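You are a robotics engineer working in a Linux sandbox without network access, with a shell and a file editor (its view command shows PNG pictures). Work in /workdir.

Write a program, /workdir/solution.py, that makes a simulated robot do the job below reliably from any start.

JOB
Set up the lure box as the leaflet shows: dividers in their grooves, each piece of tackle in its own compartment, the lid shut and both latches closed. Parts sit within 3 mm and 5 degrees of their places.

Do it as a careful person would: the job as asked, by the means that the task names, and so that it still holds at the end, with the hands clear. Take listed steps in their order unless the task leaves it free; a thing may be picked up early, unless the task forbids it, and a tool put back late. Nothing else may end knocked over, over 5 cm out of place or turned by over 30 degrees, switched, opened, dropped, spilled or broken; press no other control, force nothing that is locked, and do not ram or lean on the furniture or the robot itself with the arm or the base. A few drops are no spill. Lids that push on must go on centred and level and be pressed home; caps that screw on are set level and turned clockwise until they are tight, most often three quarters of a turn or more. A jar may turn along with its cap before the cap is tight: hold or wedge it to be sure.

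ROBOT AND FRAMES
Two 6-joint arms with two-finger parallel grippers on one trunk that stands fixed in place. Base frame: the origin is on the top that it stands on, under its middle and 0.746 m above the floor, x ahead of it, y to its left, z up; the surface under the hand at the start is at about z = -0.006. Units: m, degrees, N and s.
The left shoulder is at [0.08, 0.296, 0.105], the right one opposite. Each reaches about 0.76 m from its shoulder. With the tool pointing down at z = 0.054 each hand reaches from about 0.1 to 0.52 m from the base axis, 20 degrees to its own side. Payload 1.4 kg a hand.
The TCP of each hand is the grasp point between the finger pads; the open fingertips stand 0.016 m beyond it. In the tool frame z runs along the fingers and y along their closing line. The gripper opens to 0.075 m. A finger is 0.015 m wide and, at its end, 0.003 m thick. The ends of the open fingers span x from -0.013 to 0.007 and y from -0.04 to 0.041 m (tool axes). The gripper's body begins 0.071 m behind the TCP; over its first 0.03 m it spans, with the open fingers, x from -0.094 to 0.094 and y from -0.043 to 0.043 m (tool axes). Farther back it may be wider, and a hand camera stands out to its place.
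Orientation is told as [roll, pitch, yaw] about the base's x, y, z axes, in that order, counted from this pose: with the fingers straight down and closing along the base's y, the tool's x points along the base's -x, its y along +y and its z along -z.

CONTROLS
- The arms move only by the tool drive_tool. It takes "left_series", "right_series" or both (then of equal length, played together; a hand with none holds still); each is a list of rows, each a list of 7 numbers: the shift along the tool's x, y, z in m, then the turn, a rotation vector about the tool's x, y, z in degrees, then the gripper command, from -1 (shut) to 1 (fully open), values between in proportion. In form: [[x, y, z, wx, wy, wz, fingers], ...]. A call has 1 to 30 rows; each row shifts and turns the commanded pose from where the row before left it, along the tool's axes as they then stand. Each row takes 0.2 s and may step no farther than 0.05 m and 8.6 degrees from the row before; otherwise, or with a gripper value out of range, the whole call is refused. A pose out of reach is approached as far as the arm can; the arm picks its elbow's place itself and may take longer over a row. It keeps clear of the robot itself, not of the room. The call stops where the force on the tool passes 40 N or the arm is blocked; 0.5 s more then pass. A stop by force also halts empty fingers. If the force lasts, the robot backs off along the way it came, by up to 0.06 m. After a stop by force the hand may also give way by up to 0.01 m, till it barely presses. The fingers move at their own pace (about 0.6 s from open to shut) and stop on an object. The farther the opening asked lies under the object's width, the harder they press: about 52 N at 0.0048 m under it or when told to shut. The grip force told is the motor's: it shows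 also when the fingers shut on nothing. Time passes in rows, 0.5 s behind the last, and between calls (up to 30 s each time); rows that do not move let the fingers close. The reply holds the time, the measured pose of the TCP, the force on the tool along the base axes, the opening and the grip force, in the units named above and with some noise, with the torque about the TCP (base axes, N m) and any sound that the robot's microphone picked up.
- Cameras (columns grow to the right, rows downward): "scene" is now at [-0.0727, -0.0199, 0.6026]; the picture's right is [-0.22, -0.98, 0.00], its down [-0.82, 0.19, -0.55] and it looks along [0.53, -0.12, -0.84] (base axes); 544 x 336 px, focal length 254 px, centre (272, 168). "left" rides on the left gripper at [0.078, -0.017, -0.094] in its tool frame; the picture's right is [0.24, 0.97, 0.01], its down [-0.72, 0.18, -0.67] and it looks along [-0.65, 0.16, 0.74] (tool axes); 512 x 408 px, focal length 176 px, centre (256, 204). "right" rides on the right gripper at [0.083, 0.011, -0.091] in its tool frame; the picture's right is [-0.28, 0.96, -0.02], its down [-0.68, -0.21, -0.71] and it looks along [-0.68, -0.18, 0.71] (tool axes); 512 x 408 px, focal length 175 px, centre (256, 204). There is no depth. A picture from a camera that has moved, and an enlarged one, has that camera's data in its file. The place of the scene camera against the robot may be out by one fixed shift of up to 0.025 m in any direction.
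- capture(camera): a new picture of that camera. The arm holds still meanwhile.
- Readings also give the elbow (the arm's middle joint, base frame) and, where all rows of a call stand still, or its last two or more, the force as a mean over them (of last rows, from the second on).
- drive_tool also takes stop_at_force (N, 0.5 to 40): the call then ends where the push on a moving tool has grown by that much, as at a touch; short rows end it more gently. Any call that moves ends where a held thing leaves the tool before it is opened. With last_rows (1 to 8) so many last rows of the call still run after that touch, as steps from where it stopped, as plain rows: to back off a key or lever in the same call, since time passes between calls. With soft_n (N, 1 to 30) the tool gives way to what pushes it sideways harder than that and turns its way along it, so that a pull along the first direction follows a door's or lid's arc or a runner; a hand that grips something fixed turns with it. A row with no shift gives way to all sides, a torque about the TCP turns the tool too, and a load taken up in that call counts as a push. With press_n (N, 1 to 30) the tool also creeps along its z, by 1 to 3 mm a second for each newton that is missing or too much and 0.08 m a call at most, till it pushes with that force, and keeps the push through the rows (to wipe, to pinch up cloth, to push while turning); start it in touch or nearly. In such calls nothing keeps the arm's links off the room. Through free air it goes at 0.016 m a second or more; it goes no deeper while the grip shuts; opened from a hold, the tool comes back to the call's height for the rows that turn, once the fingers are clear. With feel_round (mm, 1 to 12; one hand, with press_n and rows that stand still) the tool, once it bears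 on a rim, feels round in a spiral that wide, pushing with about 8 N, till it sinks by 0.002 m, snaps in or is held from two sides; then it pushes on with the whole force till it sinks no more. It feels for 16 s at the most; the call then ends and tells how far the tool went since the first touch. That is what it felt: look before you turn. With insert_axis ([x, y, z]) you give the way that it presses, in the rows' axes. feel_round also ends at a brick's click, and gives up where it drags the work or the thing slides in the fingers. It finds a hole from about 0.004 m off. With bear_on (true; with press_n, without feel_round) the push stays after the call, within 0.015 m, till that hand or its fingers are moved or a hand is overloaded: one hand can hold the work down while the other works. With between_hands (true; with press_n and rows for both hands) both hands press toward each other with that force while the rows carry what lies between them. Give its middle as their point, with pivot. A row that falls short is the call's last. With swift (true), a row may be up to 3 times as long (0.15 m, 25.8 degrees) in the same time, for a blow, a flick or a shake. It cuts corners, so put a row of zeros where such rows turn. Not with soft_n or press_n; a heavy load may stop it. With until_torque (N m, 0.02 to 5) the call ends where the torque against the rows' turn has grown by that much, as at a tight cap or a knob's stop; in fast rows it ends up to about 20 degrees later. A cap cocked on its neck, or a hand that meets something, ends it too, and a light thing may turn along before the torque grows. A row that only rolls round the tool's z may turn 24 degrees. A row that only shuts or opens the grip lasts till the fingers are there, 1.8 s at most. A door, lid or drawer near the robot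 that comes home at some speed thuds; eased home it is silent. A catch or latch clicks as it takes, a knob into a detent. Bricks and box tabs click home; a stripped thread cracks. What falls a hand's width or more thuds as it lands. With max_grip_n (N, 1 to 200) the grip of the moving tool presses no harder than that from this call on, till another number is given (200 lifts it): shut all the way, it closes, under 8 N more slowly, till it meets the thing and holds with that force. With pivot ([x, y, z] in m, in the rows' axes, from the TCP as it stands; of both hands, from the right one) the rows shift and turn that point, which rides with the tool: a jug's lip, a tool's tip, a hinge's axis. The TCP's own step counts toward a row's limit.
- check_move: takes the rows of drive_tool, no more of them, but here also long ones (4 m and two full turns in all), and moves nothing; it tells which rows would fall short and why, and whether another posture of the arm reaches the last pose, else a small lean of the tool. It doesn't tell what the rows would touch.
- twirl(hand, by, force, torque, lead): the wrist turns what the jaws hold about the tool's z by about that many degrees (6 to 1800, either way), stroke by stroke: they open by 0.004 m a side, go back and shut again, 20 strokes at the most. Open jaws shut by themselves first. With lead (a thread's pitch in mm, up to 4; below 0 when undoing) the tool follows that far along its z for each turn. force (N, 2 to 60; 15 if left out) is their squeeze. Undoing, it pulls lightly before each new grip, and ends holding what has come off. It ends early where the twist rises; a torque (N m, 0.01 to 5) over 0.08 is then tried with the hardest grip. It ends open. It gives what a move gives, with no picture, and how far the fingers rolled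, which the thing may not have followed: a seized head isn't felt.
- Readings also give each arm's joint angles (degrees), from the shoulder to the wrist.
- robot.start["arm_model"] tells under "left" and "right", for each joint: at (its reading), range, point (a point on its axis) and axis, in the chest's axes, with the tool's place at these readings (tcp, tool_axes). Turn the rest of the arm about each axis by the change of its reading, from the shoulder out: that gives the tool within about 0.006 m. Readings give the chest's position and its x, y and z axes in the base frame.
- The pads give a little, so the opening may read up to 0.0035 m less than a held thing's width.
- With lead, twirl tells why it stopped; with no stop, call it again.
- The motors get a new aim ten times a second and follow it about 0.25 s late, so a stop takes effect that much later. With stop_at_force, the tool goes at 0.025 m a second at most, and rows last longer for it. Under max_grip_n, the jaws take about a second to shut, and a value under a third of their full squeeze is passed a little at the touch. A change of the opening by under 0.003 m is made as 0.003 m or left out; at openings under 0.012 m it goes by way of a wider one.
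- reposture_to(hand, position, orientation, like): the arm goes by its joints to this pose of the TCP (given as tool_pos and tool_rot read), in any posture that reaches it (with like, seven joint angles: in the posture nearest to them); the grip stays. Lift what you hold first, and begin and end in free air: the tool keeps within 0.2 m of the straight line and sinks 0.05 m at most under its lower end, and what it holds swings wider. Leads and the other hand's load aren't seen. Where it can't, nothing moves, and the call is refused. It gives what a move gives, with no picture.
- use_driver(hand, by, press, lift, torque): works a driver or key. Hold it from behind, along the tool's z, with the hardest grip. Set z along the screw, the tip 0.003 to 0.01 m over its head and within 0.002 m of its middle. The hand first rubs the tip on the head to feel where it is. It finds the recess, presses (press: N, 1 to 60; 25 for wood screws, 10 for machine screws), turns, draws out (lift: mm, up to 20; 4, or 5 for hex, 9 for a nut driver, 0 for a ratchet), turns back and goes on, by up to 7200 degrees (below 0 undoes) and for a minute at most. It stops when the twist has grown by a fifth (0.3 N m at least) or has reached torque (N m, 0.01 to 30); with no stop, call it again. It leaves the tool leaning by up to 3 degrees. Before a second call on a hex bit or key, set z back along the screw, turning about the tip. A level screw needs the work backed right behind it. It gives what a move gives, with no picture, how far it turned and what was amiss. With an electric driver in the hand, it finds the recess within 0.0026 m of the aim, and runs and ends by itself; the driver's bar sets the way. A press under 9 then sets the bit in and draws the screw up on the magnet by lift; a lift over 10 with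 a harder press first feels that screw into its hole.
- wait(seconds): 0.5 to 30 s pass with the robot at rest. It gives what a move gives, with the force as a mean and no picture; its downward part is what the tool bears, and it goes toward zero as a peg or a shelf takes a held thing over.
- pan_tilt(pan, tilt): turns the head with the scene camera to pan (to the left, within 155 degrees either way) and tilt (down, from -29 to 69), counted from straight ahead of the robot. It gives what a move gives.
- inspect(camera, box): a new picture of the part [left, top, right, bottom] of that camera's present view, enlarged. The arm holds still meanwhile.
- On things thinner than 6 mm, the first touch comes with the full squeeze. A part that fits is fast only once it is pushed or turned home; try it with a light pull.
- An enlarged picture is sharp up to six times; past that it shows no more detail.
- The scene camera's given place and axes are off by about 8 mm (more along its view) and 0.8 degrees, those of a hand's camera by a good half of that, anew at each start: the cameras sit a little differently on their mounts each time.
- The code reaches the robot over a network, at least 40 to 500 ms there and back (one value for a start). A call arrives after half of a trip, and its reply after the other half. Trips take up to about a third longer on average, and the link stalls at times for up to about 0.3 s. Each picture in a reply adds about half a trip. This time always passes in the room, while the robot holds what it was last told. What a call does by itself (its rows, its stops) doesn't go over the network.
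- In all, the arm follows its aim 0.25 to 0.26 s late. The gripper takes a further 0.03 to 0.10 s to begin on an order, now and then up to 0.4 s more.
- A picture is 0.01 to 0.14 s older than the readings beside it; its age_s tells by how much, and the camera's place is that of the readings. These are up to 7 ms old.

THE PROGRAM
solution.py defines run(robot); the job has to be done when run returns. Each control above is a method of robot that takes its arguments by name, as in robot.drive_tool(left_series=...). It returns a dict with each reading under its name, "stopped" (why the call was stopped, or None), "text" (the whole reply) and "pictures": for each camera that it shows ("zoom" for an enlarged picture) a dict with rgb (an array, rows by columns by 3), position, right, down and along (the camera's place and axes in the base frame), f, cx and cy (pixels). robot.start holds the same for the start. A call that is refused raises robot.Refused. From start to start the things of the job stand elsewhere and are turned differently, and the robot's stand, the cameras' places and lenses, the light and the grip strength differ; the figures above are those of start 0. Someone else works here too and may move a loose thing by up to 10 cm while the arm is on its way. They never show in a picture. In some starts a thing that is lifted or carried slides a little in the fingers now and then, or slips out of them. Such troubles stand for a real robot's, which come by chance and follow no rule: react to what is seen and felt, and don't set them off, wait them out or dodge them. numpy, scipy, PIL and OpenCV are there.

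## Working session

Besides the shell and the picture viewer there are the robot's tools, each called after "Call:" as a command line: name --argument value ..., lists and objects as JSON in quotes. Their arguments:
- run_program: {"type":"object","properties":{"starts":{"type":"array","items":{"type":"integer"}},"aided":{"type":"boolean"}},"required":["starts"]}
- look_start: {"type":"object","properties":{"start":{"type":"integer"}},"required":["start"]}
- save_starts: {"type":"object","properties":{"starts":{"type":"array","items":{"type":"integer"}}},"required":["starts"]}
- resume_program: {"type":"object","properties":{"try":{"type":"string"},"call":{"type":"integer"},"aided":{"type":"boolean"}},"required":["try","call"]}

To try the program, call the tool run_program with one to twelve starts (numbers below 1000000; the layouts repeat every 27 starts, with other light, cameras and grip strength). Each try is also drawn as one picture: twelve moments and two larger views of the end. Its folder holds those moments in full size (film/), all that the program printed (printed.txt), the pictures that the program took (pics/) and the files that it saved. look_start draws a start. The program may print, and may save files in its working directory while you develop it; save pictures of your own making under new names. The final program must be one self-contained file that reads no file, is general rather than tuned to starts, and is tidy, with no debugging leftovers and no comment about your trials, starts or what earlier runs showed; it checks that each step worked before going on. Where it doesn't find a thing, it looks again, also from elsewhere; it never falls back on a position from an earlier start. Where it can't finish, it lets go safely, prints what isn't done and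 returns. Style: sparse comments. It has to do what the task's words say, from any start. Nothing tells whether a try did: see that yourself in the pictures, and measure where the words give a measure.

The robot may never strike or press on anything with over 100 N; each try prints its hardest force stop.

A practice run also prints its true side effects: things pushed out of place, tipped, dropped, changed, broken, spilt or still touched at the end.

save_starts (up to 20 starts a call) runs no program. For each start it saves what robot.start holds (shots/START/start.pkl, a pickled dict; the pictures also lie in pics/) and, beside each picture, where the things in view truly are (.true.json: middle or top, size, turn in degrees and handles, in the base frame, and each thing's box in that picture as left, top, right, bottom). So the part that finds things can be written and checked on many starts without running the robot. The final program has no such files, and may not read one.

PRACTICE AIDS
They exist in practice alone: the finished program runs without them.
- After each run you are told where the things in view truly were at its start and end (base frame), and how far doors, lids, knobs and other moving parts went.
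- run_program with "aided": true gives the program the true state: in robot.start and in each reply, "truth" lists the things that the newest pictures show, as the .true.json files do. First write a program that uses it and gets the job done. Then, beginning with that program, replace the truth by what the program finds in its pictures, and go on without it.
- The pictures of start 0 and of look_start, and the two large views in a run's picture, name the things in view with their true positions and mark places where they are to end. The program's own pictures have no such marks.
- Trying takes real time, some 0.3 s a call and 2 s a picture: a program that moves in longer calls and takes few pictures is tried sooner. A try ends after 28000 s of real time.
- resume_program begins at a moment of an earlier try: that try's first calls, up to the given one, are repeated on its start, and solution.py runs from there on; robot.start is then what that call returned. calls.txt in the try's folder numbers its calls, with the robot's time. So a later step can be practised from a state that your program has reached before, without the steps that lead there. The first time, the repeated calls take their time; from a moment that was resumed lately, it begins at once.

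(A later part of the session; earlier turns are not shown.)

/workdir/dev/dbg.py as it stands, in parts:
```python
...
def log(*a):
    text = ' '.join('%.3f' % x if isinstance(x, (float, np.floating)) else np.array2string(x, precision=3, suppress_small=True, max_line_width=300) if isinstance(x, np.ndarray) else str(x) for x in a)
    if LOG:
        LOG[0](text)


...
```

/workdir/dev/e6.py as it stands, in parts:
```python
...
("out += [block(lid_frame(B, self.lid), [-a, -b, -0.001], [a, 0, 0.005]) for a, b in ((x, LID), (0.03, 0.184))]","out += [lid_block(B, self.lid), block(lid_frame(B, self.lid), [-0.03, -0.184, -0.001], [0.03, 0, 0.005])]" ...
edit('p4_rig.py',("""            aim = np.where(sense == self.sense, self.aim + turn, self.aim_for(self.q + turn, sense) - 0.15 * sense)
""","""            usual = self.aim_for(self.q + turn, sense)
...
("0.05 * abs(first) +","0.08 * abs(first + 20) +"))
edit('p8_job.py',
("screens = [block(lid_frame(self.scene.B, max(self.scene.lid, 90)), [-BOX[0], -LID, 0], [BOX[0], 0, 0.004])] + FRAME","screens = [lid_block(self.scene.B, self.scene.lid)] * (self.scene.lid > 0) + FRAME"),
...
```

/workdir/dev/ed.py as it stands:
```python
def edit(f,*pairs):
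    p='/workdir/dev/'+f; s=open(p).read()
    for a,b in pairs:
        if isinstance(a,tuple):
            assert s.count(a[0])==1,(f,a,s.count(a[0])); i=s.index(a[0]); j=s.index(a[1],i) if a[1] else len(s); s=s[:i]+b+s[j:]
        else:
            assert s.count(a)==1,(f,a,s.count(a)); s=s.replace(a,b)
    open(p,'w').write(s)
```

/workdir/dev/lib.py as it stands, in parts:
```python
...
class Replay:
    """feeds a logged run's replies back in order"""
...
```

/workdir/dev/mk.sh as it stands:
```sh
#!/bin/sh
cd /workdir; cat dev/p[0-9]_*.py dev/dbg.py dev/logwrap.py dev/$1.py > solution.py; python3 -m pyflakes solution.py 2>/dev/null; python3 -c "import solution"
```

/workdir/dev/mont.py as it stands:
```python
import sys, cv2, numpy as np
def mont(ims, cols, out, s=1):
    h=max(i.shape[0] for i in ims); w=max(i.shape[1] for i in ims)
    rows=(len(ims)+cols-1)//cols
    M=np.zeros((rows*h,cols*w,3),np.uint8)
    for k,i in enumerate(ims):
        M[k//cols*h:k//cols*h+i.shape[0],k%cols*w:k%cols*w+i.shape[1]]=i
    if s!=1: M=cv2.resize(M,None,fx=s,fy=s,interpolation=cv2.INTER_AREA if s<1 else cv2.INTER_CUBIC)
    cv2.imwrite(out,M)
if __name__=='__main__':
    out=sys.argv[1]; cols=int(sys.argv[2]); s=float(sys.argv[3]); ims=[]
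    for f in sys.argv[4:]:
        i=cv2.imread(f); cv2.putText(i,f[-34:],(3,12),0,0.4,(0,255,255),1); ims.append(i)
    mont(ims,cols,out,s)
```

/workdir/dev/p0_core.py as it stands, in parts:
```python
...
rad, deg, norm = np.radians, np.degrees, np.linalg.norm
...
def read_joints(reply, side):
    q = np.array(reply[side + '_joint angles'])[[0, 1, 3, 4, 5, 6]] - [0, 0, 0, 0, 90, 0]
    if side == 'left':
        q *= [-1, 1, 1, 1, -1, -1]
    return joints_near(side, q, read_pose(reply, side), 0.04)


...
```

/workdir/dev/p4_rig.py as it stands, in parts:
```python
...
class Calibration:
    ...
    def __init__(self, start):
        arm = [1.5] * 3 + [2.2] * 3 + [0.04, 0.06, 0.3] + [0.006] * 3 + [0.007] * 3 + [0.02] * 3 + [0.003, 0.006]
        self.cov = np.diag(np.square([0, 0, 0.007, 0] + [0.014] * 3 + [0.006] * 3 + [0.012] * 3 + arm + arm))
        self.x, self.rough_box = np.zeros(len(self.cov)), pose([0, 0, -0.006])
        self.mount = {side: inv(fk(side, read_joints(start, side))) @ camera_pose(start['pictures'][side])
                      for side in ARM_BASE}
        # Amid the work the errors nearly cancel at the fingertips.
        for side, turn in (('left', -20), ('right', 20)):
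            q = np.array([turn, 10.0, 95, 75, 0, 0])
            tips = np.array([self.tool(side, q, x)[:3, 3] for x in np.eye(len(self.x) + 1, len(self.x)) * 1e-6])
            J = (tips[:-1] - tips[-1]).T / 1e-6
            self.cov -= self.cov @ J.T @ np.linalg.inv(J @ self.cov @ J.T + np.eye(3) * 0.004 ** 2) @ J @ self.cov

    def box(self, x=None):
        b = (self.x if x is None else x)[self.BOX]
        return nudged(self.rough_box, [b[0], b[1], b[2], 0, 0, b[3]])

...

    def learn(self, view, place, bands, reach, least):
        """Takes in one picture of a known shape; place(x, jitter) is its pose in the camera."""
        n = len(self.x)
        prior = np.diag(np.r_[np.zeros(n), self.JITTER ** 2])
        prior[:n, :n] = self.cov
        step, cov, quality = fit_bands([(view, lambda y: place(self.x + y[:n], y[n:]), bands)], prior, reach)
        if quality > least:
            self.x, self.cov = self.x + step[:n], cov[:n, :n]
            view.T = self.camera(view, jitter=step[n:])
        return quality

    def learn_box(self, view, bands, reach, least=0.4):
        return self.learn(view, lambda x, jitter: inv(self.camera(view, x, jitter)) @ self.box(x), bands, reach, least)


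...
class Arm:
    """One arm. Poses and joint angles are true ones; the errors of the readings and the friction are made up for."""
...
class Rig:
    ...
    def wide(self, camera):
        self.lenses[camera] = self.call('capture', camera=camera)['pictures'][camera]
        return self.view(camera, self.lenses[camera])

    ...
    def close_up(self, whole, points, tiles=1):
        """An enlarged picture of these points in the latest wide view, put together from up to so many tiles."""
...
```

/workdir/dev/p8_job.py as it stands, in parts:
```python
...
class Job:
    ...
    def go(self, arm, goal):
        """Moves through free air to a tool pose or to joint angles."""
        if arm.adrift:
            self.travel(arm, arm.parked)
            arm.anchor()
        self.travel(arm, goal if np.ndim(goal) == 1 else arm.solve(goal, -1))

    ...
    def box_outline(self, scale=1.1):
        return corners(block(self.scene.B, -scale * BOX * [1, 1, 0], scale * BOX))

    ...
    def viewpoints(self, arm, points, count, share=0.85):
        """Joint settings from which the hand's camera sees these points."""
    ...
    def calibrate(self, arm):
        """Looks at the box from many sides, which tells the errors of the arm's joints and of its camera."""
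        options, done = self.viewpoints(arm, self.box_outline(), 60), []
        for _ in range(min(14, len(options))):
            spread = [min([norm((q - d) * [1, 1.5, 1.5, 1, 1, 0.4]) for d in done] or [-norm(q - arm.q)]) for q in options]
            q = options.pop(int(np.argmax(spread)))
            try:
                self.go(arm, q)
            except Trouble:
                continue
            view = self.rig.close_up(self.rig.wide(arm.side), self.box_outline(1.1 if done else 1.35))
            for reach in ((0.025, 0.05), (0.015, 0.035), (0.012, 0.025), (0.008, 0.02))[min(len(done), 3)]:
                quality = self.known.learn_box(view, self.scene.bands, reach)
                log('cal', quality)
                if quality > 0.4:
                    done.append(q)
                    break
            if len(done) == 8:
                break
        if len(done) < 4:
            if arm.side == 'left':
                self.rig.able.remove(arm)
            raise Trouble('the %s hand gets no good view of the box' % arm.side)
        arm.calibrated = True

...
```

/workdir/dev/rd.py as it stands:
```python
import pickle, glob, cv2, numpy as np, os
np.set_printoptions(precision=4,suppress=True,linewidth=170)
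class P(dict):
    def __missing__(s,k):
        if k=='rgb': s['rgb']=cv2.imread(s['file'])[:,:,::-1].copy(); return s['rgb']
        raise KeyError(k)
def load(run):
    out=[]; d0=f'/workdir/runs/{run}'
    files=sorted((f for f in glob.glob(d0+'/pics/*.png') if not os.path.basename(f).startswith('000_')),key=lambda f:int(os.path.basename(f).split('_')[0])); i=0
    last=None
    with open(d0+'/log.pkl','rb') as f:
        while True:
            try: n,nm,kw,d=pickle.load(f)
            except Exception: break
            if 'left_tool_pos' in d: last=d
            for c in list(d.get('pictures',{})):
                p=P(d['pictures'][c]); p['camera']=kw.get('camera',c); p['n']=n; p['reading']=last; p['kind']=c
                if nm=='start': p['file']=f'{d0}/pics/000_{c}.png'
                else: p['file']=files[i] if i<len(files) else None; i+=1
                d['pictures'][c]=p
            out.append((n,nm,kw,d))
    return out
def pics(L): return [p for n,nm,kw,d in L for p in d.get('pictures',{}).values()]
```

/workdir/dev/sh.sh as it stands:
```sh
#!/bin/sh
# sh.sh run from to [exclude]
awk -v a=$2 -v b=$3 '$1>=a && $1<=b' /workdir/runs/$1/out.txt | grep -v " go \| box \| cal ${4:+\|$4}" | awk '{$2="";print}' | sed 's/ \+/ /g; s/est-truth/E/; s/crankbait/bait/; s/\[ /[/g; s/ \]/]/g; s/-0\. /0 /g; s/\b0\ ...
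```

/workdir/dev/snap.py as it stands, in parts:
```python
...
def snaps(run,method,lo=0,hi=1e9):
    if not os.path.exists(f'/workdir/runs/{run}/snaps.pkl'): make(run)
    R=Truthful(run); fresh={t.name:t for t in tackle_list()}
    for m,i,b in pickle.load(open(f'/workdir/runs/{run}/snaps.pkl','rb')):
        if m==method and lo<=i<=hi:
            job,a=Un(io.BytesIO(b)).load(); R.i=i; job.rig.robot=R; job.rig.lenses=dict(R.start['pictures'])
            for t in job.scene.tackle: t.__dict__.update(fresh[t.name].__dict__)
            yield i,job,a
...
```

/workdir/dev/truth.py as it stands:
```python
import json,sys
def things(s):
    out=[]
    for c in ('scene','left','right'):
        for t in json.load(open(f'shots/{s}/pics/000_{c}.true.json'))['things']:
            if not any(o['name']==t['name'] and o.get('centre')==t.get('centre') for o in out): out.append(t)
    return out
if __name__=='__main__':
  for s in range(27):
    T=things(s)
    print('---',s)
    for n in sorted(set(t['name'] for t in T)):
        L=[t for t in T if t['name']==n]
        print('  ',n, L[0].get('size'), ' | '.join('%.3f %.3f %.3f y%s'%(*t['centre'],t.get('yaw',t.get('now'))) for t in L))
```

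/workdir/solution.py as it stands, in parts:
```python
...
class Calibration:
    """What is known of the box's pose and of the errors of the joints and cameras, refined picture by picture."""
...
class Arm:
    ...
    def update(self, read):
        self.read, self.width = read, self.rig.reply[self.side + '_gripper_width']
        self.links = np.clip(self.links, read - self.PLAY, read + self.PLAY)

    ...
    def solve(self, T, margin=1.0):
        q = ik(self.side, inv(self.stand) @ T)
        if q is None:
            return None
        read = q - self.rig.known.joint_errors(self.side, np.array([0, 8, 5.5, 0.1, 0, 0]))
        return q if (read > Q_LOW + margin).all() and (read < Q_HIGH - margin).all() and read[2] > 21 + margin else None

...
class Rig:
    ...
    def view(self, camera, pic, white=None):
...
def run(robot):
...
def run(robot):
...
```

View /tmp/a.png

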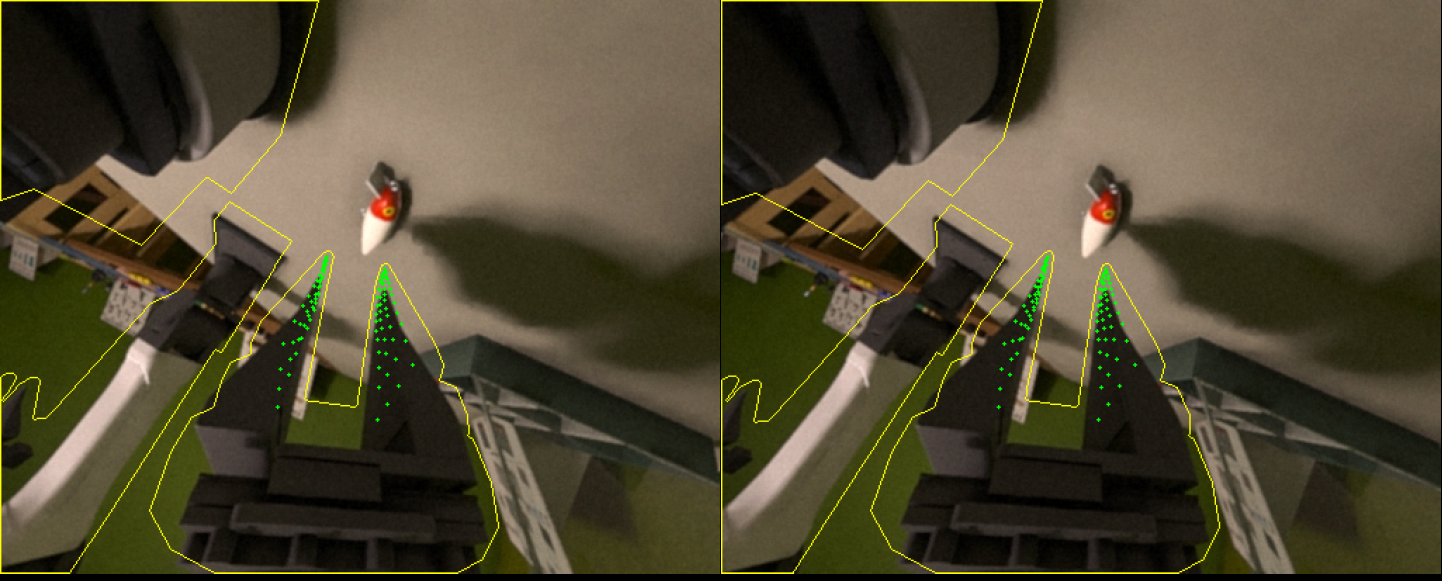

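```bash
cd /workdir/dev; cat > k10.py <<'E'
"""replays with the run's own code, prints chi2 of each accepted calibration update"""
import sys,io,importlib.util,contextlib
from lib import *
def make(run):
    spec=importlib.util.spec_from_file_location('sol',f'/workdir/runs/{run}/solution.py'); S=importlib.util.module_from_spec(spec); sys.modules['sol']=S; spec.loader.exec_module(S)
    R=Replay(run); R.__dict__.update(seen_truth=None,last_text=''); out=[]; old=S.Calibration.learn; first={}
    def learn(self,view,place,bands,reach,least):
        x,cov=self.x.copy(),self.cov.copy(); first.setdefault('cov',cov); q=old(self,view,place,bands,reach,least); d=self.x-x
        for e in R.L[1:max(1,R.i-30)]:
            for p in e[3].get('pictures',{}).values(): p.pop('rgb',0)
        who=sys._getframe(2).f_code.co_name
        out.append((R.i,who,view.camera,reach,q,d@np.linalg.solve(cov+np.eye(53)*1e-14,d),self.x[4:]@np.linalg.solve(first['cov'][4:,4:],self.x[4:]))); return q
    S.Calibration.learn=learn
    try:
        with contextlib.redirect_stdout(io.StringIO()): S.run(R)
    except Replay.End: pass
    import pickle; pickle.dump(out,open(f'/workdir/runs/{run}/chi.pkl','wb'))
    s=run
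    for side in('right','left'):
        c=[o for o in out if o[1]=='calibrate' and o[2]==side]
        if c: s+='\n  '+side+' '+' '.join('%.2f/%.0f'%(o[4],o[5]) for o in c)+' total %.0f'%c[-1][6]
    return s+'\n  big: '+' '.join('%d:%s/%.2f/%.0f'%(o[0],o[2][0],o[4],o[5]) for o in out if o[1]!='calibrate' and o[5]>16)+' end %.0f'%out[-1][6]
if __name__=='__main__':
    from multiprocessing import Pool
    with Pool(2,maxtasksperchild=1) as P: print('\n'.join(P.map(make,sys.argv[1:],1)))
E
python3 k10.py 035_start227 035_start234 035_start233 035_start232 035_start228 034_start224 034_start219 035_start230
```

```text
035_start227
  right 0.60/1 0.53/4 0.56/2 0.55/1 0.58/0 0.55/0 0.54/2 0.54/0 total 9
  left 0.37/0 0.52/8 0.53/22 0.25/0 0.25/0 0.30/0 0.38/0 0.28/0 0.50/86 0.16/0 0.51/77 0.41/13 0.36/0 0.54/82 0.52/8 0.49/14 total 106
  big:  end 106
035_start234
  right 0.57/3 0.52/3 0.62/3 0.62/6 0.57/2 0.61/1 0.52/1 0.51/0 total 12
  left 0.61/3 0.66/4 0.59/1 0.64/1 0.60/0 0.65/1 0.57/1 0.67/0 total 21
  big:  end 22
035_start233
  right 0.63/1 0.64/2 0.65/2 0.69/3 0.60/6 0.57/2 0.61/0 0.60/0 total 5
  left 0.60/2 0.71/1 0.63/5 0.61/1 0.59/0 0.61/0 0.58/0 0.69/0 total 14
  big:  end 13
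035_start232
  right 0.58/5 0.49/1 0.62/4 0.64/5 0.68/3 0.53/6 0.53/1 0.51/0 total 14
  left 0.55/2 0.28/0 0.50/13 0.53/5 0.48/9 0.58/3 0.56/0 0.49/1 0.52/1 total 37
  big:  end 37
035_start228
  right 0.55/5 0.56/6 0.52/4 0.55/2 0.62/1 0.54/0 0.53/1 0.60/0 total 14
  left 0.66/3 0.54/4 0.60/2 0.48/2 0.50/1 0.56/1 0.55/0 0.53/0 total 24
  big:  end 24
034_start224
  right 0.65/3 0.59/2 0.63/2 0.65/2 0.64/0 0.62/0 0.58/1 0.63/1 total 10
  left 0.50/4 0.67/4 0.57/4 0.63/6 0.64/2 0.64/2 0.62/1 0.65/1 total 21
  big:  end 20
034_start219
  right 0.61/2 0.59/4 0.67/2 0.56/1 0.48/0 0.51/1 0.58/1 0.63/0 total 8
  left 0.64/1 0.66/3 0.66/2 0.59/1 0.62/2 0.63/1 0.64/0 0.71/0 total 16
  big:  end 16
035_start230
  right 0.53/3 0.51/1 0.65/2 0.49/0 0.59/1 0.54/0 0.64/1 0.54/1 total 7
  left 0.63/4 0.47/6 0.61/1 0.60/15 0.65/3 0.56/8 0.62/2 0.60/4 total 20
  big:  end 19
```

```bash
cd /workdir/dev; python3 - <<'E'
from ed import edit
edit('p4_rig.py',
("        if quality > least:\n            self.x, self.cov","        surprise = step @ np.linalg.solve(prior + np.eye(len(prior)) * 1e-14, step)\n        quality -= 0.012 * max(0, surprise - 12)\n        if quality > least:\n            self.x, self.cov"),
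("""bands, reach, least)


class Space""","""bands, reach, least)

    def learn_next(self, view, bands, count):
        \"\"\"Takes in a hand's view of the box after count others. Returns its quality, or 0 where it does not fit them.\"\"\"
        for reach in ((0.025, 0.05), (0.015, 0.035), (0.012, 0.025), (0.008, 0.02))[min(count, 3)]:
            quality = self.learn_box(view, bands, reach)
            if quality > 0.4:
                return quality
        return 0.0


class Space"""))
edit('p8_job.py',
(("        options, done = self.viewpoints(arm, self.box_outline(), 60), []","            if arm.side == 'left':"),
"""        options, before, bands = self.viewpoints(arm, self.box_outline(), 60), copy.deepcopy(self.known), self.scene.bands
        views, fits = [], []
        for _ in range(min(14, len(options))):
            spread = [min([norm((q - view.q) * [1, 1.5, 1.5, 1, 1, 0.4]) for view in views] or [-norm(q - arm.q)]) for q in options]
            try:
                self.go(arm, options.pop(int(np.argmax(spread))))
            except Trouble:
                continue
            views.append(self.rig.close_up(self.rig.wide(arm.side), self.box_outline(1.12 if any(fits) else 1.35)))
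            fits.append(self.known.learn_next(views[-1], bands, np.count_nonzero(fits)))
            if np.count_nonzero(fits) == 8:
                break
        log('cal', np.array(fits))
        # A first view that fits the wrong edges spoils the others, so other orders are tried too.
        for first in (2, 4, 6) * (min(fits, default=1) < 0.47):
            other, again = copy.deepcopy(before), []
            for view in views[first:] + views[:first]:
                again.append(other.learn_next(view, bands, np.count_nonzero(again)))
            log('cal', np.array(again))
            if sum(again) > sum(fits):
                self.known.x, self.known.cov, fits = other.x, other.cov, again
        if np.count_nonzero(fits) < 4:
"""),("(2, 4, 6) * (min(fits, default=1) < 0.47)","(2, 4, 6) * any(fit < 0.47 for fit in fits)"))
E
cat > k11.py <<'E'
from snap import *
import time
i,job,a=list(snaps('035_start227','stow',660,680))[-1]; R=job.rig.robot; views=[]; arm=job.arms['left']
for n,nm,kw,d in R.L[i:709]:
    if 'left_tool_pos' in d:
        job.rig.reply=d
        for A in job.arms.values(): A.update(read_joints(d,A.side))
    if nm=='capture' and kw['camera']=='left': w=job.rig.view('left',d['pictures']['left'])
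    if nm=='inspect' and kw['camera']=='left': views.append(job.rig.view('left',d['pictures']['zoom'],w.white))
for first in (0,2,4,6):
    k=copy.deepcopy(job.known); f=[]; t=time.time()
    for v in views[first:]+views[:first]: f.append(k.learn_next(v,box_bands,np.count_nonzero(f)))
    print(np.round(f,2),k.x[13:25].round(3),k.box()[2,3],time.time()-t)
E
python3 k11.py
```

```text
[0.51 0.   0.5  0.55 0.5  0.51 0.   0.54 0.52 0.  ] [-1.19  -0.072 -0.109 -6.412 -3.463 -5.025  0.042  0.018  0.006  0.002 -0.001 -0.001] -0.0022541532949822557 1.784696340560913
[0.47 0.55 0.5  0.51 0.   0.54 0.52 0.   0.51 0.  ] [-1.198 -0.075  0.141 -6.681 -3.457 -5.061  0.035  0.016  0.107  0.002 -0.001 -0.001] -0.0022418291020783318 1.7344460487365723
[0.48 0.51 0.5  0.51 0.52 0.   0.51 0.   0.49 0.55] [-0.99  -0.069  0.121 -6.453 -3.513 -5.038  0.053 -0.005 -0.12   0.002 -0.001 -0.004] -0.0011296028394277447 1.692255973815918
[0.5  0.52 0.46 0.   0.51 0.   0.5  0.55 0.5  0.51] [-1.151 -0.368  0.798 -7.004 -3.408 -5.116  0.054 -0.007  0.001  0.002 -0.001 -0.004] -0.0012019315928896357 1.4615118503570557
```

```bash
cd /workdir/dev; sed -i 's/arm = \[1.5\] \* 3 + \[2.2\] \* 3/arm = [1.5] * 3 + [2.8] * 3/' p4_rig.py
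sh mk.sh r10
```

```text
(no output)
```

Call:
run_program --starts '[235,236,237,238,239,240,241,242,232]' --aided true

```text
start 235: the program ran to its end; ended at 1275 s after 689 calls; force stops 0; side effects: none; picture: runs/037_start235/film.png
truly, at the start (base frame, m): lure box middle [0.402, -0.096, 0.02], turned -41.0 degrees; divider middle [0.352, -0.399, 0.023], turned -14.0 degrees; divider middle [0.385, -0.407, 0.023], turned -14.0 degrees; divider middle [0.418, -0.416, 0.023], turned -14.0 degrees; divider middle [0.451, -0.425, 0.023], turned -14.0 degrees; divider middle [0.484, -0.433, 0.023], turned -14.0 degrees; divider middle [0.517, -0.441, 0.023], turned -14.0 degrees; round bobber middle [0.241, -0.28, 0.014], turned 146.0 degrees; split shot tub middle [0.583, -0.297, 0.011], turned 122.0 degrees; round bobber middle [0.246, -0.217, 0.014], turned 85.0 degrees; swivel tub middle [0.106, -0.151, 0.011], turned 3.0 degrees; leader spool middle [0.575, -0.367, 0.006], turned 2.0 degrees; small crankbait middle [0.129, 0.009, 0.006], turned -36.0 degrees; small crankbait middle [0.23, -0.156, 0.006], turned 16.0 degrees; small crankbait middle [0.221, 0.0, 0.006], turned -74.0 degrees; right lure box latch middle [0.392, -0.223, 0.026], turned to 70.0 degrees (shut 0.0, open 70.0)
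truly, at the end (base frame, m): lure box middle [0.403, -0.093, 0.02], turned -41.0 degrees; divider middle [0.378, -0.122, 0.021], turned -41.0 degrees; divider middle [0.311, -0.064, 0.021], turned -41.0 degrees; divider middle [0.345, -0.093, 0.021], turned 139.0 degrees; divider middle [0.412, -0.15, 0.021], turned 139.0 degrees; divider middle [0.399, -0.03, 0.021], turned 139.0 degrees; divider middle [0.466, -0.087, 0.021], turned 139.0 degrees; round bobber middle [0.295, -0.051, 0.018], turned -120.0 degrees; split shot tub middle [0.327, -0.079, 0.015], turned 80.0 degrees; round bobber middle [0.362, -0.107, 0.018], turned 45.0 degrees; swivel tub middle [0.395, -0.135, 0.015], turned -67.0 degrees; leader spool middle [0.446, -0.179, 0.01], turned 20.0 degrees; small crankbait middle [0.365, -0.003, 0.01], turned -42.0 degrees; small crankbait middle [0.435, -0.061, 0.01], turned -40.0 degrees; small crankbait middle [0.497, -0.117, 0.01], turned -39.0 degrees
truly, parts that move: right lure box latch turns from 0 (shut) to 70 (open) degrees: 70 at the start, -0 to 70 on the way, -0 at the end; lure box lid turns from 0 (shut) to 130 (open) degrees: 130 at the start, -0 to 130 on the way, -0 at the end; left lure box latch turns from 0 (shut) to 70 (open) degrees: 70 at the start, -0 to 70 on the way, -0 at the end
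END 1327 87 335

start 236: the program ran to its end; ended at 1144 s after 680 calls; force stops 0; side effects: none; picture: runs/037_start236/film.png
truly, at the start (base frame, m): lure box middle [0.412, -0.153, 0.022], turned -32.0 degrees; divider middle [0.38, -0.331, 0.025], turned -40.0 degrees; divider middle [0.407, -0.353, 0.025], turned -40.0 degrees; divider middle [0.433, -0.375, 0.025], turned -40.0 degrees; divider middle [0.459, -0.397, 0.025], turned -40.0 degrees; divider middle [0.484, -0.418, 0.025], turned -40.0 degrees; divider middle [0.511, -0.441, 0.025], turned -40.0 degrees; round bobber middle [0.242, 0.104, 0.017], turned 142.0 degrees; split shot tub middle [0.51, -0.565, 0.014], turned 133.0 degrees; round bobber middle [0.263, -0.265, 0.017], turned -63.0 degrees; swivel tub middle [0.648, -0.281, 0.014], turned 120.0 degrees; leader spool middle [0.716, -0.367, 0.009], turned 110.0 degrees; small crankbait middle [0.33, 0.075, 0.009], turned -116.0 degrees; small crankbait middle [0.199, -0.124, 0.009], turned 6.0 degrees; small crankbait middle [0.218, -0.339, 0.009], turned -140.0 degrees; lure box lid middle [0.489, -0.028, 0.111], turned to 130.0 degrees (shut 0.0, open 130.0)
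truly, at the end (base frame, m): lure box middle [0.414, -0.152, 0.022], turned -31.0 degrees; divider middle [0.394, -0.184, 0.023], turned -31.0 degrees; divider middle [0.319, -0.138, 0.023], turned -31.0 degrees; divider middle [0.356, -0.162, 0.023], turned -32.0 degrees; divider middle [0.431, -0.207, 0.023], turned -31.0 degrees; divider middle [0.4, -0.09, 0.023], turned -31.0 degrees; divider middle [0.475, -0.136, 0.023], turned -31.0 degrees; round bobber middle [0.298, -0.126, 0.021], turned 110.0 degrees; split shot tub middle [0.336, -0.149, 0.018], turned 102.0 degrees; round bobber middle [0.374, -0.173, 0.021], turned -94.0 degrees; swivel tub middle [0.414, -0.196, 0.018], turned 59.0 degrees; leader spool middle [0.47, -0.229, 0.013], turned -162.0 degrees; small crankbait middle [0.362, -0.07, 0.013], turned -32.0 degrees; small crankbait middle [0.437, -0.114, 0.013], turned -30.0 degrees; small crankbait middle [0.511, -0.159, 0.013], turned -31.0 degrees
truly, parts that move: lure box lid turns from 0 (shut) to 130 (open) degrees: 130 at the start, 72.8 to 130 on the way, 72.8 at the end; left lure box latch turns from 0 (shut) to 70 (open) degrees: 70 at the start, -0 to 70 on the way, -0 at the end; right lure box latch turns from 0 (shut) to 70 (open) degrees: 70 at the start, -0 to 70 on the way, -0 at the end
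END 1188 91 329

start 237: the program ran to its end; ended at 1168 s after 683 calls; force stops 0; side effects: none; picture: runs/037_start237/film.png
truly, at the start (base frame, m): lure box middle [0.294, -0.147, 0.016], turned -54.0 degrees; divider middle [0.252, -0.384, 0.019], turned -54.0 degrees; divider middle [0.272, -0.411, 0.019], turned -54.0 degrees; divider middle [0.292, -0.439, 0.019], turned -54.0 degrees; divider middle [0.312, -0.467, 0.019], turned -54.0 degrees; divider middle [0.331, -0.494, 0.019], turned -54.0 degrees; divider middle [0.351, -0.522, 0.019], turned -54.0 degrees; round bobber middle [0.441, -0.255, 0.01], turned 104.0 degrees; split shot tub middle [0.478, -0.527, 0.007], turned -98.0 degrees; round bobber middle [0.202, -0.338, 0.01], turned -139.0 degrees; swivel tub middle [0.468, -0.41, 0.007], turned 105.0 degrees; leader spool middle [0.146, -0.208, 0.002], turned 175.0 degrees; small crankbait middle [0.336, 0.04, 0.002], turned -35.0 degrees; small crankbait middle [0.146, 0.035, 0.002], turned -51.0 degrees; small crankbait middle [0.064, 0.126, 0.002], turned -43.0 degrees; divider block middle [0.301, -0.452, 0.002], turned -54.0 degrees
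truly, at the end (base frame, m): lure box middle [0.316, -0.168, 0.016], turned -52.0 degrees; divider middle [0.258, -0.157, 0.017], turned -52.0 degrees; divider middle [0.285, -0.191, 0.017], turned 128.0 degrees; divider middle [0.378, -0.175, 0.017], turned -52.0 degrees; divider middle [0.325, -0.106, 0.017], turned -52.0 degrees; divider middle [0.312, -0.226, 0.017], turned 128.0 degrees; divider middle [0.231, -0.121, 0.017], turned 128.0 degrees; round bobber middle [0.217, -0.105, 0.014], turned -68.0 degrees; split shot tub middle [0.244, -0.14, 0.011], turned -151.0 degrees; round bobber middle [0.271, -0.174, 0.014], turned 93.0 degrees; swivel tub middle [0.299, -0.211, 0.011], turned 52.0 degrees; leader spool middle [0.34, -0.261, 0.006], turned -162.0 degrees; small crankbait middle [0.295, -0.072, 0.006], turned -51.0 degrees; small crankbait middle [0.352, -0.145, 0.006], turned -54.0 degrees; small crankbait middle [0.405, -0.213, 0.006], turned -54.0 degrees
truly, parts that move: right lure box latch turns from 0 (shut) to 70 (open) degrees: 70 at the start, -0 to 70 on the way, -0 at the end; left lure box latch turns from 0 (shut) to 70 (open) degrees: 70 at the start, -0 to 70 on the way, -0 at the end; lure box lid turns from 0 (shut) to 130 (open) degrees: 130 at the start, -0 to 130 on the way, -0 at the end
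END 1220 80 337

start 238: the program ran to its end; ended at 1625 s after 994 calls; force stops 0; side effects: none; picture: runs/037_start238/film.png
truly, at the start (base frame, m): lure box middle [0.263, -0.281, 0.013], turned -178.0 degrees; divider middle [0.151, -0.514, 0.016], turned -95.0 degrees; divider middle [0.148, -0.548, 0.016], turned -95.0 degrees; divider middle [0.146, -0.582, 0.016], turned -95.0 degrees; divider middle [0.143, -0.616, 0.016], turned -95.0 degrees; divider middle [0.14, -0.65, 0.016], turned -95.0 degrees; divider middle [0.137, -0.684, 0.016], turned -95.0 degrees; round bobber middle [0.419, -0.395, 0.008], turned 93.0 degrees; split shot tub middle [0.459, -0.322, 0.005], turned -150.0 degrees; round bobber middle [0.359, -0.674, 0.008], turned -2.0 degrees; swivel tub middle [0.4, -0.456, 0.005], turned -127.0 degrees; leader spool middle [0.415, 0.024, 0.0], turned -170.0 degrees; small crankbait middle [0.308, -0.007, 0.0], turned -41.0 degrees; small crankbait middle [0.436, -0.133, 0.0], turned 79.0 degrees; small crankbait middle [0.225, -0.094, 0.0], turned -36.0 degrees; lead weight middle [0.369, 0.275, 0.002], turned -41.0 degrees
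truly, at the end (base frame, m): lure box middle [0.26, -0.234, 0.013], turned -177.0 degrees; divider middle [0.218, -0.282, 0.014], turned -177.0 degrees; divider middle [0.306, -0.277, 0.014], turned 3.0 degrees; divider middle [0.257, -0.196, 0.014], turned 3.0 degrees; divider middle [0.301, -0.194, 0.014], turned 3.0 degrees; divider middle [0.345, -0.192, 0.014], turned -177.0 degrees; divider middle [0.214, -0.198, 0.014], turned 3.0 degrees; round bobber middle [0.368, -0.191, 0.012], turned 111.0 degrees; split shot tub middle [0.323, -0.193, 0.009], turned -146.0 degrees; round bobber middle [0.279, -0.195, 0.012], turned 1.0 degrees; swivel tub middle [0.237, -0.196, 0.009], turned -48.0 degrees; leader spool middle [0.169, -0.2, 0.004], turned 133.0 degrees; small crankbait middle [0.348, -0.273, 0.004], turned -177.0 degrees; small crankbait middle [0.258, -0.278, 0.004], turned -176.0 degrees; small crankbait middle [0.264, -0.043, 0.0], turned 119.0 degrees; pine post middle [-0.325, -0.712, 0.008], turned -178.0 degrees
truly, parts that move: lure box lid turns from 0 (shut) to 130 (open) degrees: 130 at the start, 130 to 130 on the way, 130 at the end; left lure box latch turns from 0 (shut) to 70 (open) degrees: 70 at the start, 70 to 70 on the way, 70 at the end; right lure box latch turns from 0 (shut) to 70 (open) degrees: 70 at the start, 70 to 70 on the way, 70 at the end
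Could not stow the white crankbait: it did not come right in 12 tries.
Not done: stow the white crankbait; put the box back; put the divider block back; check the tackle; shut the lid; close the left latch; close the right latch.
END 1587 111 386

start 239: the simulator could not run this start; take another

start 240: the program ran to its end; ended at 1226 s after 736 calls; force stops 0; side effects: none; picture: runs/037_start240/film.png
truly, at the start (base frame, m): lure box middle [0.26, -0.105, 0.021], turned -34.0 degrees; divider middle [0.186, -0.335, 0.024], turned -36.0 degrees; divider middle [0.214, -0.354, 0.024], turned -36.0 degrees; divider middle [0.232, -0.384, 0.024], turned -35.0 degrees; divider middle [0.269, -0.394, 0.024], turned -36.0 degrees; divider middle [0.29, -0.421, 0.024], turned -37.0 degrees; divider middle [0.324, -0.434, 0.024], turned -36.0 degrees; round bobber middle [0.5, -0.366, 0.016], turned 22.0 degrees; split shot tub middle [0.029, -0.131, 0.013], turned 86.0 degrees; round bobber middle [0.464, -0.137, 0.016], turned 154.0 degrees; swivel tub middle [0.398, -0.327, 0.013], turned 63.0 degrees; leader spool middle [0.504, -0.25, 0.008], turned -100.0 degrees; small crankbait middle [0.191, 0.209, 0.008], turned 114.0 degrees; small crankbait middle [0.166, 0.109, 0.008], turned 63.0 degrees; small crankbait middle [0.155, -0.216, 0.008], turned -26.0 degrees; right lure box latch middle [0.265, -0.232, 0.027], turned to 70.0 degrees (shut 0.0, open 70.0)
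truly, at the end (base frame, m): lure box middle [0.265, -0.08, 0.021], turned -34.0 degrees; divider middle [0.327, -0.067, 0.022], turned -34.0 degrees; divider middle [0.254, -0.019, 0.022], turned 146.0 degrees; divider middle [0.17, -0.063, 0.022], turned 146.0 degrees; divider middle [0.207, -0.088, 0.022], turned 146.0 degrees; divider middle [0.28, -0.137, 0.022], turned 146.0 degrees; divider middle [0.244, -0.112, 0.022], turned 146.0 degrees; round bobber middle [0.152, -0.051, 0.02], turned 167.0 degrees; split shot tub middle [0.189, -0.075, 0.017], turned -98.0 degrees; round bobber middle [0.225, -0.1, 0.02], turned 121.0 degrees; swivel tub middle [0.261, -0.125, 0.017], turned 29.0 degrees; leader spool middle [0.318, -0.163, 0.012], turned -135.0 degrees; small crankbait middle [0.216, 0.003, 0.012], turned -36.0 degrees; small crankbait middle [0.289, -0.045, 0.012], turned -33.0 degrees; small crankbait middle [0.362, -0.093, 0.012], turned -34.0 degrees; pine post middle [-0.067, -0.89, 0.016], turned -128.0 degrees
truly, parts that move: right lure box latch turns from 0 (shut) to 70 (open) degrees: 70 at the start, -0 to 70 on the way, -0 at the end; lure box lid turns from 0 (shut) to 130 (open) degrees: 130 at the start, 93 to 130 on the way, 93 at the end; left lure box latch turns from 0 (shut) to 70 (open) degrees: 70 at the start, 0 to 70 on the way, 0 at the end
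END 1274 118 334

start 241: the program ran to its end; ended at 1588 s after 974 calls; force stops 0; side effects: none; picture: runs/037_start241/film.png
truly, at the start (base frame, m): lure box middle [0.231, -0.065, 0.02], turned -59.0 degrees; divider middle [0.294, -0.243, 0.023], turned -55.0 degrees; divider middle [0.314, -0.271, 0.023], turned -55.0 degrees; divider middle [0.333, -0.299, 0.023], turned -55.0 degrees; divider middle [0.352, -0.327, 0.023], turned -55.0 degrees; divider middle [0.372, -0.355, 0.023], turned -55.0 degrees; divider middle [0.391, -0.383, 0.023], turned -55.0 degrees; round bobber middle [0.417, -0.213, 0.014], turned 137.0 degrees; split shot tub middle [0.141, -0.229, 0.011], turned 97.0 degrees; round bobber middle [0.325, -0.522, 0.014], turned -18.0 degrees; swivel tub middle [0.076, -0.152, 0.011], turned -110.0 degrees; leader spool middle [0.509, -0.406, 0.006], turned 12.0 degrees; small crankbait middle [0.292, 0.168, 0.006], turned 89.0 degrees; small crankbait middle [0.225, 0.277, 0.006], turned 66.0 degrees; small crankbait middle [0.144, 0.144, 0.006], turned 16.0 degrees; divider block middle [0.342, -0.312, 0.006], turned -55.0 degrees
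truly, at the end (base frame, m): lure box middle [0.248, -0.049, 0.02], turned -56.0 degrees; divider middle [0.192, -0.034, 0.021], turned -56.0 degrees; divider middle [0.31, -0.061, 0.021], turned -56.0 degrees; divider middle [0.167, 0.003, 0.021], turned -56.0 degrees; divider middle [0.261, 0.013, 0.021], turned -56.0 degrees; divider middle [0.216, -0.07, 0.021], turned -56.0 degrees; divider middle [0.241, -0.107, 0.021], turned -56.0 degrees; round bobber middle [0.153, 0.02, 0.018], turned -99.0 degrees; split shot tub middle [0.178, -0.017, 0.015], turned -139.0 degrees; round bobber middle [0.203, -0.053, 0.018], turned 107.0 degrees; swivel tub middle [0.228, -0.09, 0.015], turned -62.0 degrees; leader spool middle [0.265, -0.146, 0.01], turned -30.0 degrees; small crankbait middle [0.234, 0.047, 0.01], turned -57.0 degrees; small crankbait middle [0.284, -0.027, 0.01], turned -57.0 degrees; small crankbait middle [0.334, -0.1, 0.01], turned -55.0 degrees; pine post middle [-0.07, -0.77, 0.014], turned -158.0 degrees
truly, parts that move: lure box lid turns from 0 (shut) to 130 (open) degrees: 130 at the start, 87.9 to 130 on the way, 87.9 at the end; right lure box latch turns from 0 (shut) to 70 (open) degrees: 70 at the start, 6.7 to 70 on the way, 7.8 at the end; left lure box latch turns from 0 (shut) to 70 (open) degrees: 70 at the start, -0 to 70 on the way, -0 at the end
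Could not close the right latch: it did not come right in 12 tries.
Not done: close the right latch.
END 1687 92 327

start 242: the program ran to its end; ended at 1766 s after 1345 calls; force stops 0; side effects: none; picture: runs/037_start242/film.png
truly, at the start (base frame, m): lure box middle [0.343, -0.163, 0.015], turned -60.0 degrees; divider middle [0.424, -0.383, 0.018], turned -67.0 degrees; divider middle [0.437, -0.414, 0.018], turned -67.0 degrees; divider middle [0.451, -0.446, 0.018], turned -67.0 degrees; divider middle [0.464, -0.477, 0.018], turned -67.0 degrees; divider middle [0.478, -0.508, 0.018], turned -67.0 degrees; divider middle [0.491, -0.539, 0.018], turned -67.0 degrees; round bobber middle [0.133, -0.371, 0.01], turned -126.0 degrees; split shot tub middle [0.52, -0.324, 0.007], turned -77.0 degrees; round bobber middle [0.629, -0.436, 0.01], turned 57.0 degrees; swivel tub middle [0.55, -0.401, 0.007], turned -74.0 degrees; leader spool middle [0.626, -0.526, 0.002], turned 5.0 degrees; small crankbait middle [0.148, 0.004, 0.002], turned -73.0 degrees; small crankbait middle [0.243, -0.306, 0.002], turned -139.0 degrees; small crankbait middle [0.277, 0.099, 0.002], turned 117.0 degrees; right lure box latch middle [0.292, -0.279, 0.021], turned to 70.0 degrees (shut 0.0, open 70.0)
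truly, at the end (base frame, m): lure box middle [0.342, -0.163, 0.015], turned -60.0 degrees; divider middle [0.287, -0.145, 0.016], turned -60.0 degrees; divider middle [0.265, -0.107, 0.016], turned -60.0 degrees; divider middle [0.309, -0.183, 0.016], turned -60.0 degrees; divider middle [0.358, -0.103, 0.016], turned -60.0 degrees; divider middle [0.332, -0.22, 0.016], turned -60.0 degrees; divider middle [0.403, -0.179, 0.016], turned -60.0 degrees; round bobber middle [0.254, -0.088, 0.014], turned 69.0 degrees; split shot tub middle [0.277, -0.127, 0.011], turned -137.0 degrees; round bobber middle [0.302, -0.165, 0.013], turned 2.0 degrees; swivel tub middle [0.55, -0.401, 0.007], turned -74.0 degrees; leader spool middle [0.626, -0.526, 0.002], turned 5.0 degrees; small crankbait middle [0.148, 0.004, 0.002], turned -73.0 degrees; small crankbait middle [0.243, -0.306, 0.002], turned -139.0 degrees; small crankbait middle [0.277, 0.099, 0.002], turned 117.0 degrees; lure box lid middle [0.469, -0.089, 0.104], turned to 130.0 degrees (shut 0.0, open 130.0)
truly, parts that move: right lure box latch turns from 0 (shut) to 70 (open) degrees: 70 at the start, 70 to 70 on the way, 70 at the end; lure box lid turns from 0 (shut) to 130 (open) degrees: 130 at the start, 130 to 130 on the way, 130 at the end; left lure box latch turns from 0 (shut) to 70 (open) degrees: 70 at the start, 70 to 70 on the way, 70 at the end
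Could not stow the yellow bobber: the yellow bobber is not to be seen.
Not done: stow the yellow bobber; stow the swivel tub; stow the leader spool; stow the orange crankbait; stow the blue crankbait; stow the white crankbait; put the box back; put the divider block back; check the tackle; shut the lid; close the left latch; close the right latch.
END 1693 118 376

start 232: the program ran to its end; ended at 1240 s after 678 calls; force stops 0; side effects: none; picture: runs/037_start232/film.png
truly, at the start (base frame, m): lure box middle [0.314, -0.123, 0.022], turned -63.0 degrees; divider middle [0.227, -0.36, 0.024], turned -88.0 degrees; divider middle [0.242, -0.393, 0.025], turned -88.0 degrees; divider middle [0.244, -0.427, 0.025], turned -88.0 degrees; divider middle [0.245, -0.461, 0.025], turned -88.0 degrees; divider middle [0.262, -0.494, 0.025], turned -89.0 degrees; divider middle [0.247, -0.529, 0.025], turned -88.0 degrees; round bobber middle [0.044, -0.085, 0.016], turned -6.0 degrees; split shot tub middle [0.389, -0.494, 0.013], turned -177.0 degrees; round bobber middle [0.189, -0.185, 0.016], turned -149.0 degrees; swivel tub middle [0.436, -0.277, 0.013], turned 96.0 degrees; leader spool middle [0.52, -0.49, 0.008], turned -42.0 degrees; small crankbait middle [0.165, 0.09, 0.008], turned -20.0 degrees; small crankbait middle [0.275, 0.15, 0.008], turned 28.0 degrees; small crankbait middle [0.063, 0.14, 0.008], turned -164.0 degrees; divider block middle [0.244, -0.443, 0.008], turned -88.0 degrees
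truly, at the end (base frame, m): lure box middle [0.313, -0.123, 0.022], turned -63.0 degrees; divider middle [0.239, -0.061, 0.023], turned -63.0 degrees; divider middle [0.259, -0.101, 0.023], turned -63.0 degrees; divider middle [0.373, -0.142, 0.023], turned -63.0 degrees; divider middle [0.333, -0.063, 0.023], turned -63.0 degrees; divider middle [0.299, -0.179, 0.023], turned -63.0 degrees; divider middle [0.279, -0.14, 0.023], turned -63.0 degrees; round bobber middle [0.228, -0.043, 0.02], turned -22.0 degrees; split shot tub middle [0.248, -0.082, 0.017], turned -57.0 degrees; round bobber middle [0.268, -0.12, 0.02], turned 148.0 degrees; swivel tub middle [0.289, -0.16, 0.017], turned 35.0 degrees; leader spool middle [0.319, -0.219, 0.012], turned 121.0 degrees; small crankbait middle [0.31, -0.025, 0.012], turned -63.0 degrees; small crankbait middle [0.351, -0.104, 0.012], turned -61.0 degrees; small crankbait middle [0.392, -0.184, 0.012], turned -64.0 degrees; pine post middle [-0.119, -0.832, 0.016], turned -141.0 degrees
truly, parts that move: lure box lid turns from 0 (shut) to 130 (open) degrees: 130 at the start, -0 to 130 on the way, -0 at the end; right lure box latch turns from 0 (shut) to 70 (open) degrees: 70 at the start, -0 to 70 on the way, -0 at the end; left lure box latch turns from 0 (shut) to 70 (open) degrees: 70 at the start, -0 to 70 on the way, -0 at the end
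END 1245 79 329
```

```bash
cd /workdir/dev; python3 st.py 037; echo; sh sh.sh 037_start238 780 860 found | head -30
```

```text
232 675 | rb@230 T:e is no free way for right arm | bc@474 T:not get hold of blue crankbait | sl@619 H:thud | ll@643 H:click+
235 686 | d6@194 SLIDE:rack  | ls@395 T:ader spool is not where it was | oc@425 T: crankbait is not where it was many | sl@629 H:thud | ll@654 H:click+
236 677 | ls@386 T:ader spool is not where it was NO: | sl@627 H:thud | ll@648 H:click+
237 680 | oc@408 T: crankbait is not where it was SLIDE:box 8 many | sl@616 H:thud | ll@646 H:click+
238 991 | d1@95 T:viders are not where they were | d6@301 SLIDE:rack  | rb@397 T:red bobber is not where it was many | st@546 SLIDE:box 8 many | bc@676 T: crankbait is not where it was | wc@798 many FAILED:
240 733 | bb@615 SLIDE:box 9 | sl@679 H:thud | ll@707 H:click+
241 971 | oc@613 T: crankbait is not where it was | sl@748 H:thud | ll@780 H:click | rl@970 FAILED:
242 1342 | yb@558 T:low bobber is not where it was T:ellow bobber is not to be seen+++++++++ FAILED:

783 stopover 5.706 [0.14 0 -0.005]
787 sight 0.349
787 take white bait 14.000 right (0, 0, 180) 14.000 moved [-1.3 1.5 0.1 0 0 -1.] E [3.7 -0.3 0.1] yaw -0.0
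792 gripped 0.000 18.200 [-4.7, -3.3, -0.7]
798 plan white bait 14.000 1.625 2.932
806 stopover 5.706 [0.26 -0.04 -0.005]
810 sight 0.358
810 take white bait 14.000 right (0, 0, 180) 14.000 moved [-1. 2.3 0.1 0 0 0.4] E [3.4 1.3 0.1] yaw 0.4
814 gripped 0.000 18.200 [-1.4, -1.3, 3.3]
819 plan white bait 14.000 1.625 2.932
827 stopover 5.706 [0.14 0 -0.005]
831 sight 0.345
831 take white bait 14.000 right (0, 0, 180) 14.000 moved [-0.2 3.7 0.1 0 0 -0.7] E [4. -1.2 0.1] yaw 0.3
835 gripped 0.000 18.200 [1.8, -0.4, 2.2]
840 plan white bait 14.000 1.625 2.932
848 stopover 5.706 [0.26 -0.04 -0.005]
852 sight 0.361
852 take white bait 14.000 right (0, 0, 180) 14.000 moved [-0.6 3.3 0 0 0 -0.2] E [3.3 1.9 0.] yaw 0.8
855 gripped 0.001 18.200 [1.0, -1.2, 3.1]
860 plan white bait 14.000 1.625 2.932
```

```bash
cd /workdir/dev; sh sh.sh 037_start241 760 845 found | head -44; echo; sh sh.sh 037_start242 400 560 found | head -30
```

```text
766 latch -0.075 10 0.530
766 stroke pinch_stroke 7.096 right (-0.075, 21, 180, 30)
776 press 18 [1.6 9.9 0.6 -2.1 0.1 0.4] [-3.5, -3.2, 20.0]
777 pinch 0.036 3.700 [-1.4, 1.6, 19.0]
779 pinch 0.035 8.800 [-3.9, -0.7, 19.2]
780 HEARD click
781 pinch 0.032 16.400 [-3.0, -0.5, 19.7]
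789 latch -0.075 2 0.532
789 == close the right latch
789 stroke latch_stroke 9.751 right (0.075, 5, -180, 0)
805 latch 0.075 11 0.476
805 stroke pinch_stroke 19.525 right (0.075, 21, 0, 0)
813 BARRED right hand would fall short: row 19, 20, 21, 22, 23, 24 (row 19: the arm would meet the robot's body; short by 0.003 m and 1.0 degrees; no clear post
813 press 18 [-0.2 -0.4 -4.3 0.1 0.1 -0.1] [-1.6, 0.9, 3.4]
814 pinch 0.037 0.100 [-0.9, 1.0, 3.2]
815 pinch 0.033 0.100 [-1.3, 1.1, 3.4]
816 pinch 0.029 0.000 [-1.2, 1.7, 2.9]
817 pinch 0.025 0.000 [-0.6, 0.0, 2.7]
818 pinch 0.021 3.000 [-1.8, 0.4, 3.8]
822 latch 0.075 7 0.484
822 stroke pinch_stroke 19.525 right (0.075, 21, 0, 0)
827 BARRED right hand would fall short: row 22, 23, 24, 25, 26, 27, 28, 29, 30 (row 22: the arm would meet the robot's body; short by 0.004 m and 1.0 degrees; n
827 press 25 [0 0.6 -4.1 -0.1 0 -0.3] [-0.2, -0.5, 3.3]
828 pinch 0.037 0.100 [-1.7, 1.2, 2.4]
829 pinch 0.033 0.000 [-0.3, -0.7, 3.3]
830 pinch 0.029 0.200 [0.0, -0.6, 3.3]
831 pinch 0.025 1.600 [-1.8, -1.0, 3.3]
832 pinch 0.021 4.100 [-1.1, -0.9, 3.5]
836 latch 0.075 7 0.485
836 stroke pinch_stroke 19.525 right (0.075, 21, 0, 0)
841 BARRED right hand would fall short: row 22, 23, 24, 25, 26, 27, 28, 29, 30 (row 22: the arm would meet the robot's body; short by 0.004 m and 1.0 degrees; n
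841 press 31 [0.5 0.1 -4.2 0.1 -0.2 -0.2] [1.2, -2.1, 3.4]
842 pinch 0.037 0.100 [-0.1, -0.6, 2.9]
843 pinch 0.033 0.200 [0.6, -0.4, 3.1]
844 pinch 0.029 0.100 [0.3, 0.9, 3.8]
845 pinch 0.025 2.300 [0.3, -0.6, 3.8]

404 hover [0.131 -0.338 43.97]
405 down 0.031 [-0.056 -1.536 0.494] [0.4, 0.7, 1.9]
406 down 0.014 [-0.669 -2.349 -0.866] [1.5, -0.6, 2.8]
407 down 0.003 [-0.538 -1.292 -0.102] [-0.6, 1.3, 2.2]
411 set [0.27 0.451 1.099]
415 seat split shot tub 0.460 [1.9 0 0 0 0 0.] E [0.1 -0.8 0.]
415 plan split shot tub 13.550 13.550 16.260
419 seat split shot tub 0.623 [1.4 0 0 0 0 -0.] E [-0.5 -0.6 0.]
419 == stow the yellow bobber
419 plan yellow bobber 13.100 7.633 -inf
427 stopover 10.945 [0.34 -0.56 -0.004]
431 sight 0.551
431 take yellow bobber 13.100 right (-30, 0, 0) 13.100 moved [1.1 -5.9 -0.6 0 0 0.] E [2.4 2.2 -0.]
437 gripped 0.004 29.900 [13.6, -4.8, 0.9]
442 plan yellow bobber 14.000 7.633 9.751
445 sight 0.195
445 take yellow bobber 13.550 right (-15, 0, 0) 13.550 moved [12.5 0.2 -0.1 0 0 0.] E [-0.1 0.8 -0.1] tilt 41
451 gripped 0.000 29.900 [-1.5, 0.6, 0.1]
458 held 0.231 [1.6 0 -0.6 0 0 0.] E [-1.8 0.1 0.5] tilt 41
464 hover [-0.725 0.653 44.668]
465 down 0.031 [-0.836 -1.237 0.325] [-0.2, -0.8, 2.7]
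466 down 0.014 [1.316 -1.94 -0.743] [-0.7, 1.0, 2.4]
467 down 0.003 [0.411 -1.093 0.012] [0.9, -0.7, 2.7]
474 set [0.083 0.652 3.474]
478 seat yellow bobber 0.219 [-0.5 1.7 0 0 0 0.] E [-3.7 -1.1 1.] tilt 42
558 TROUBLE the yellow bobber is not where it was
```

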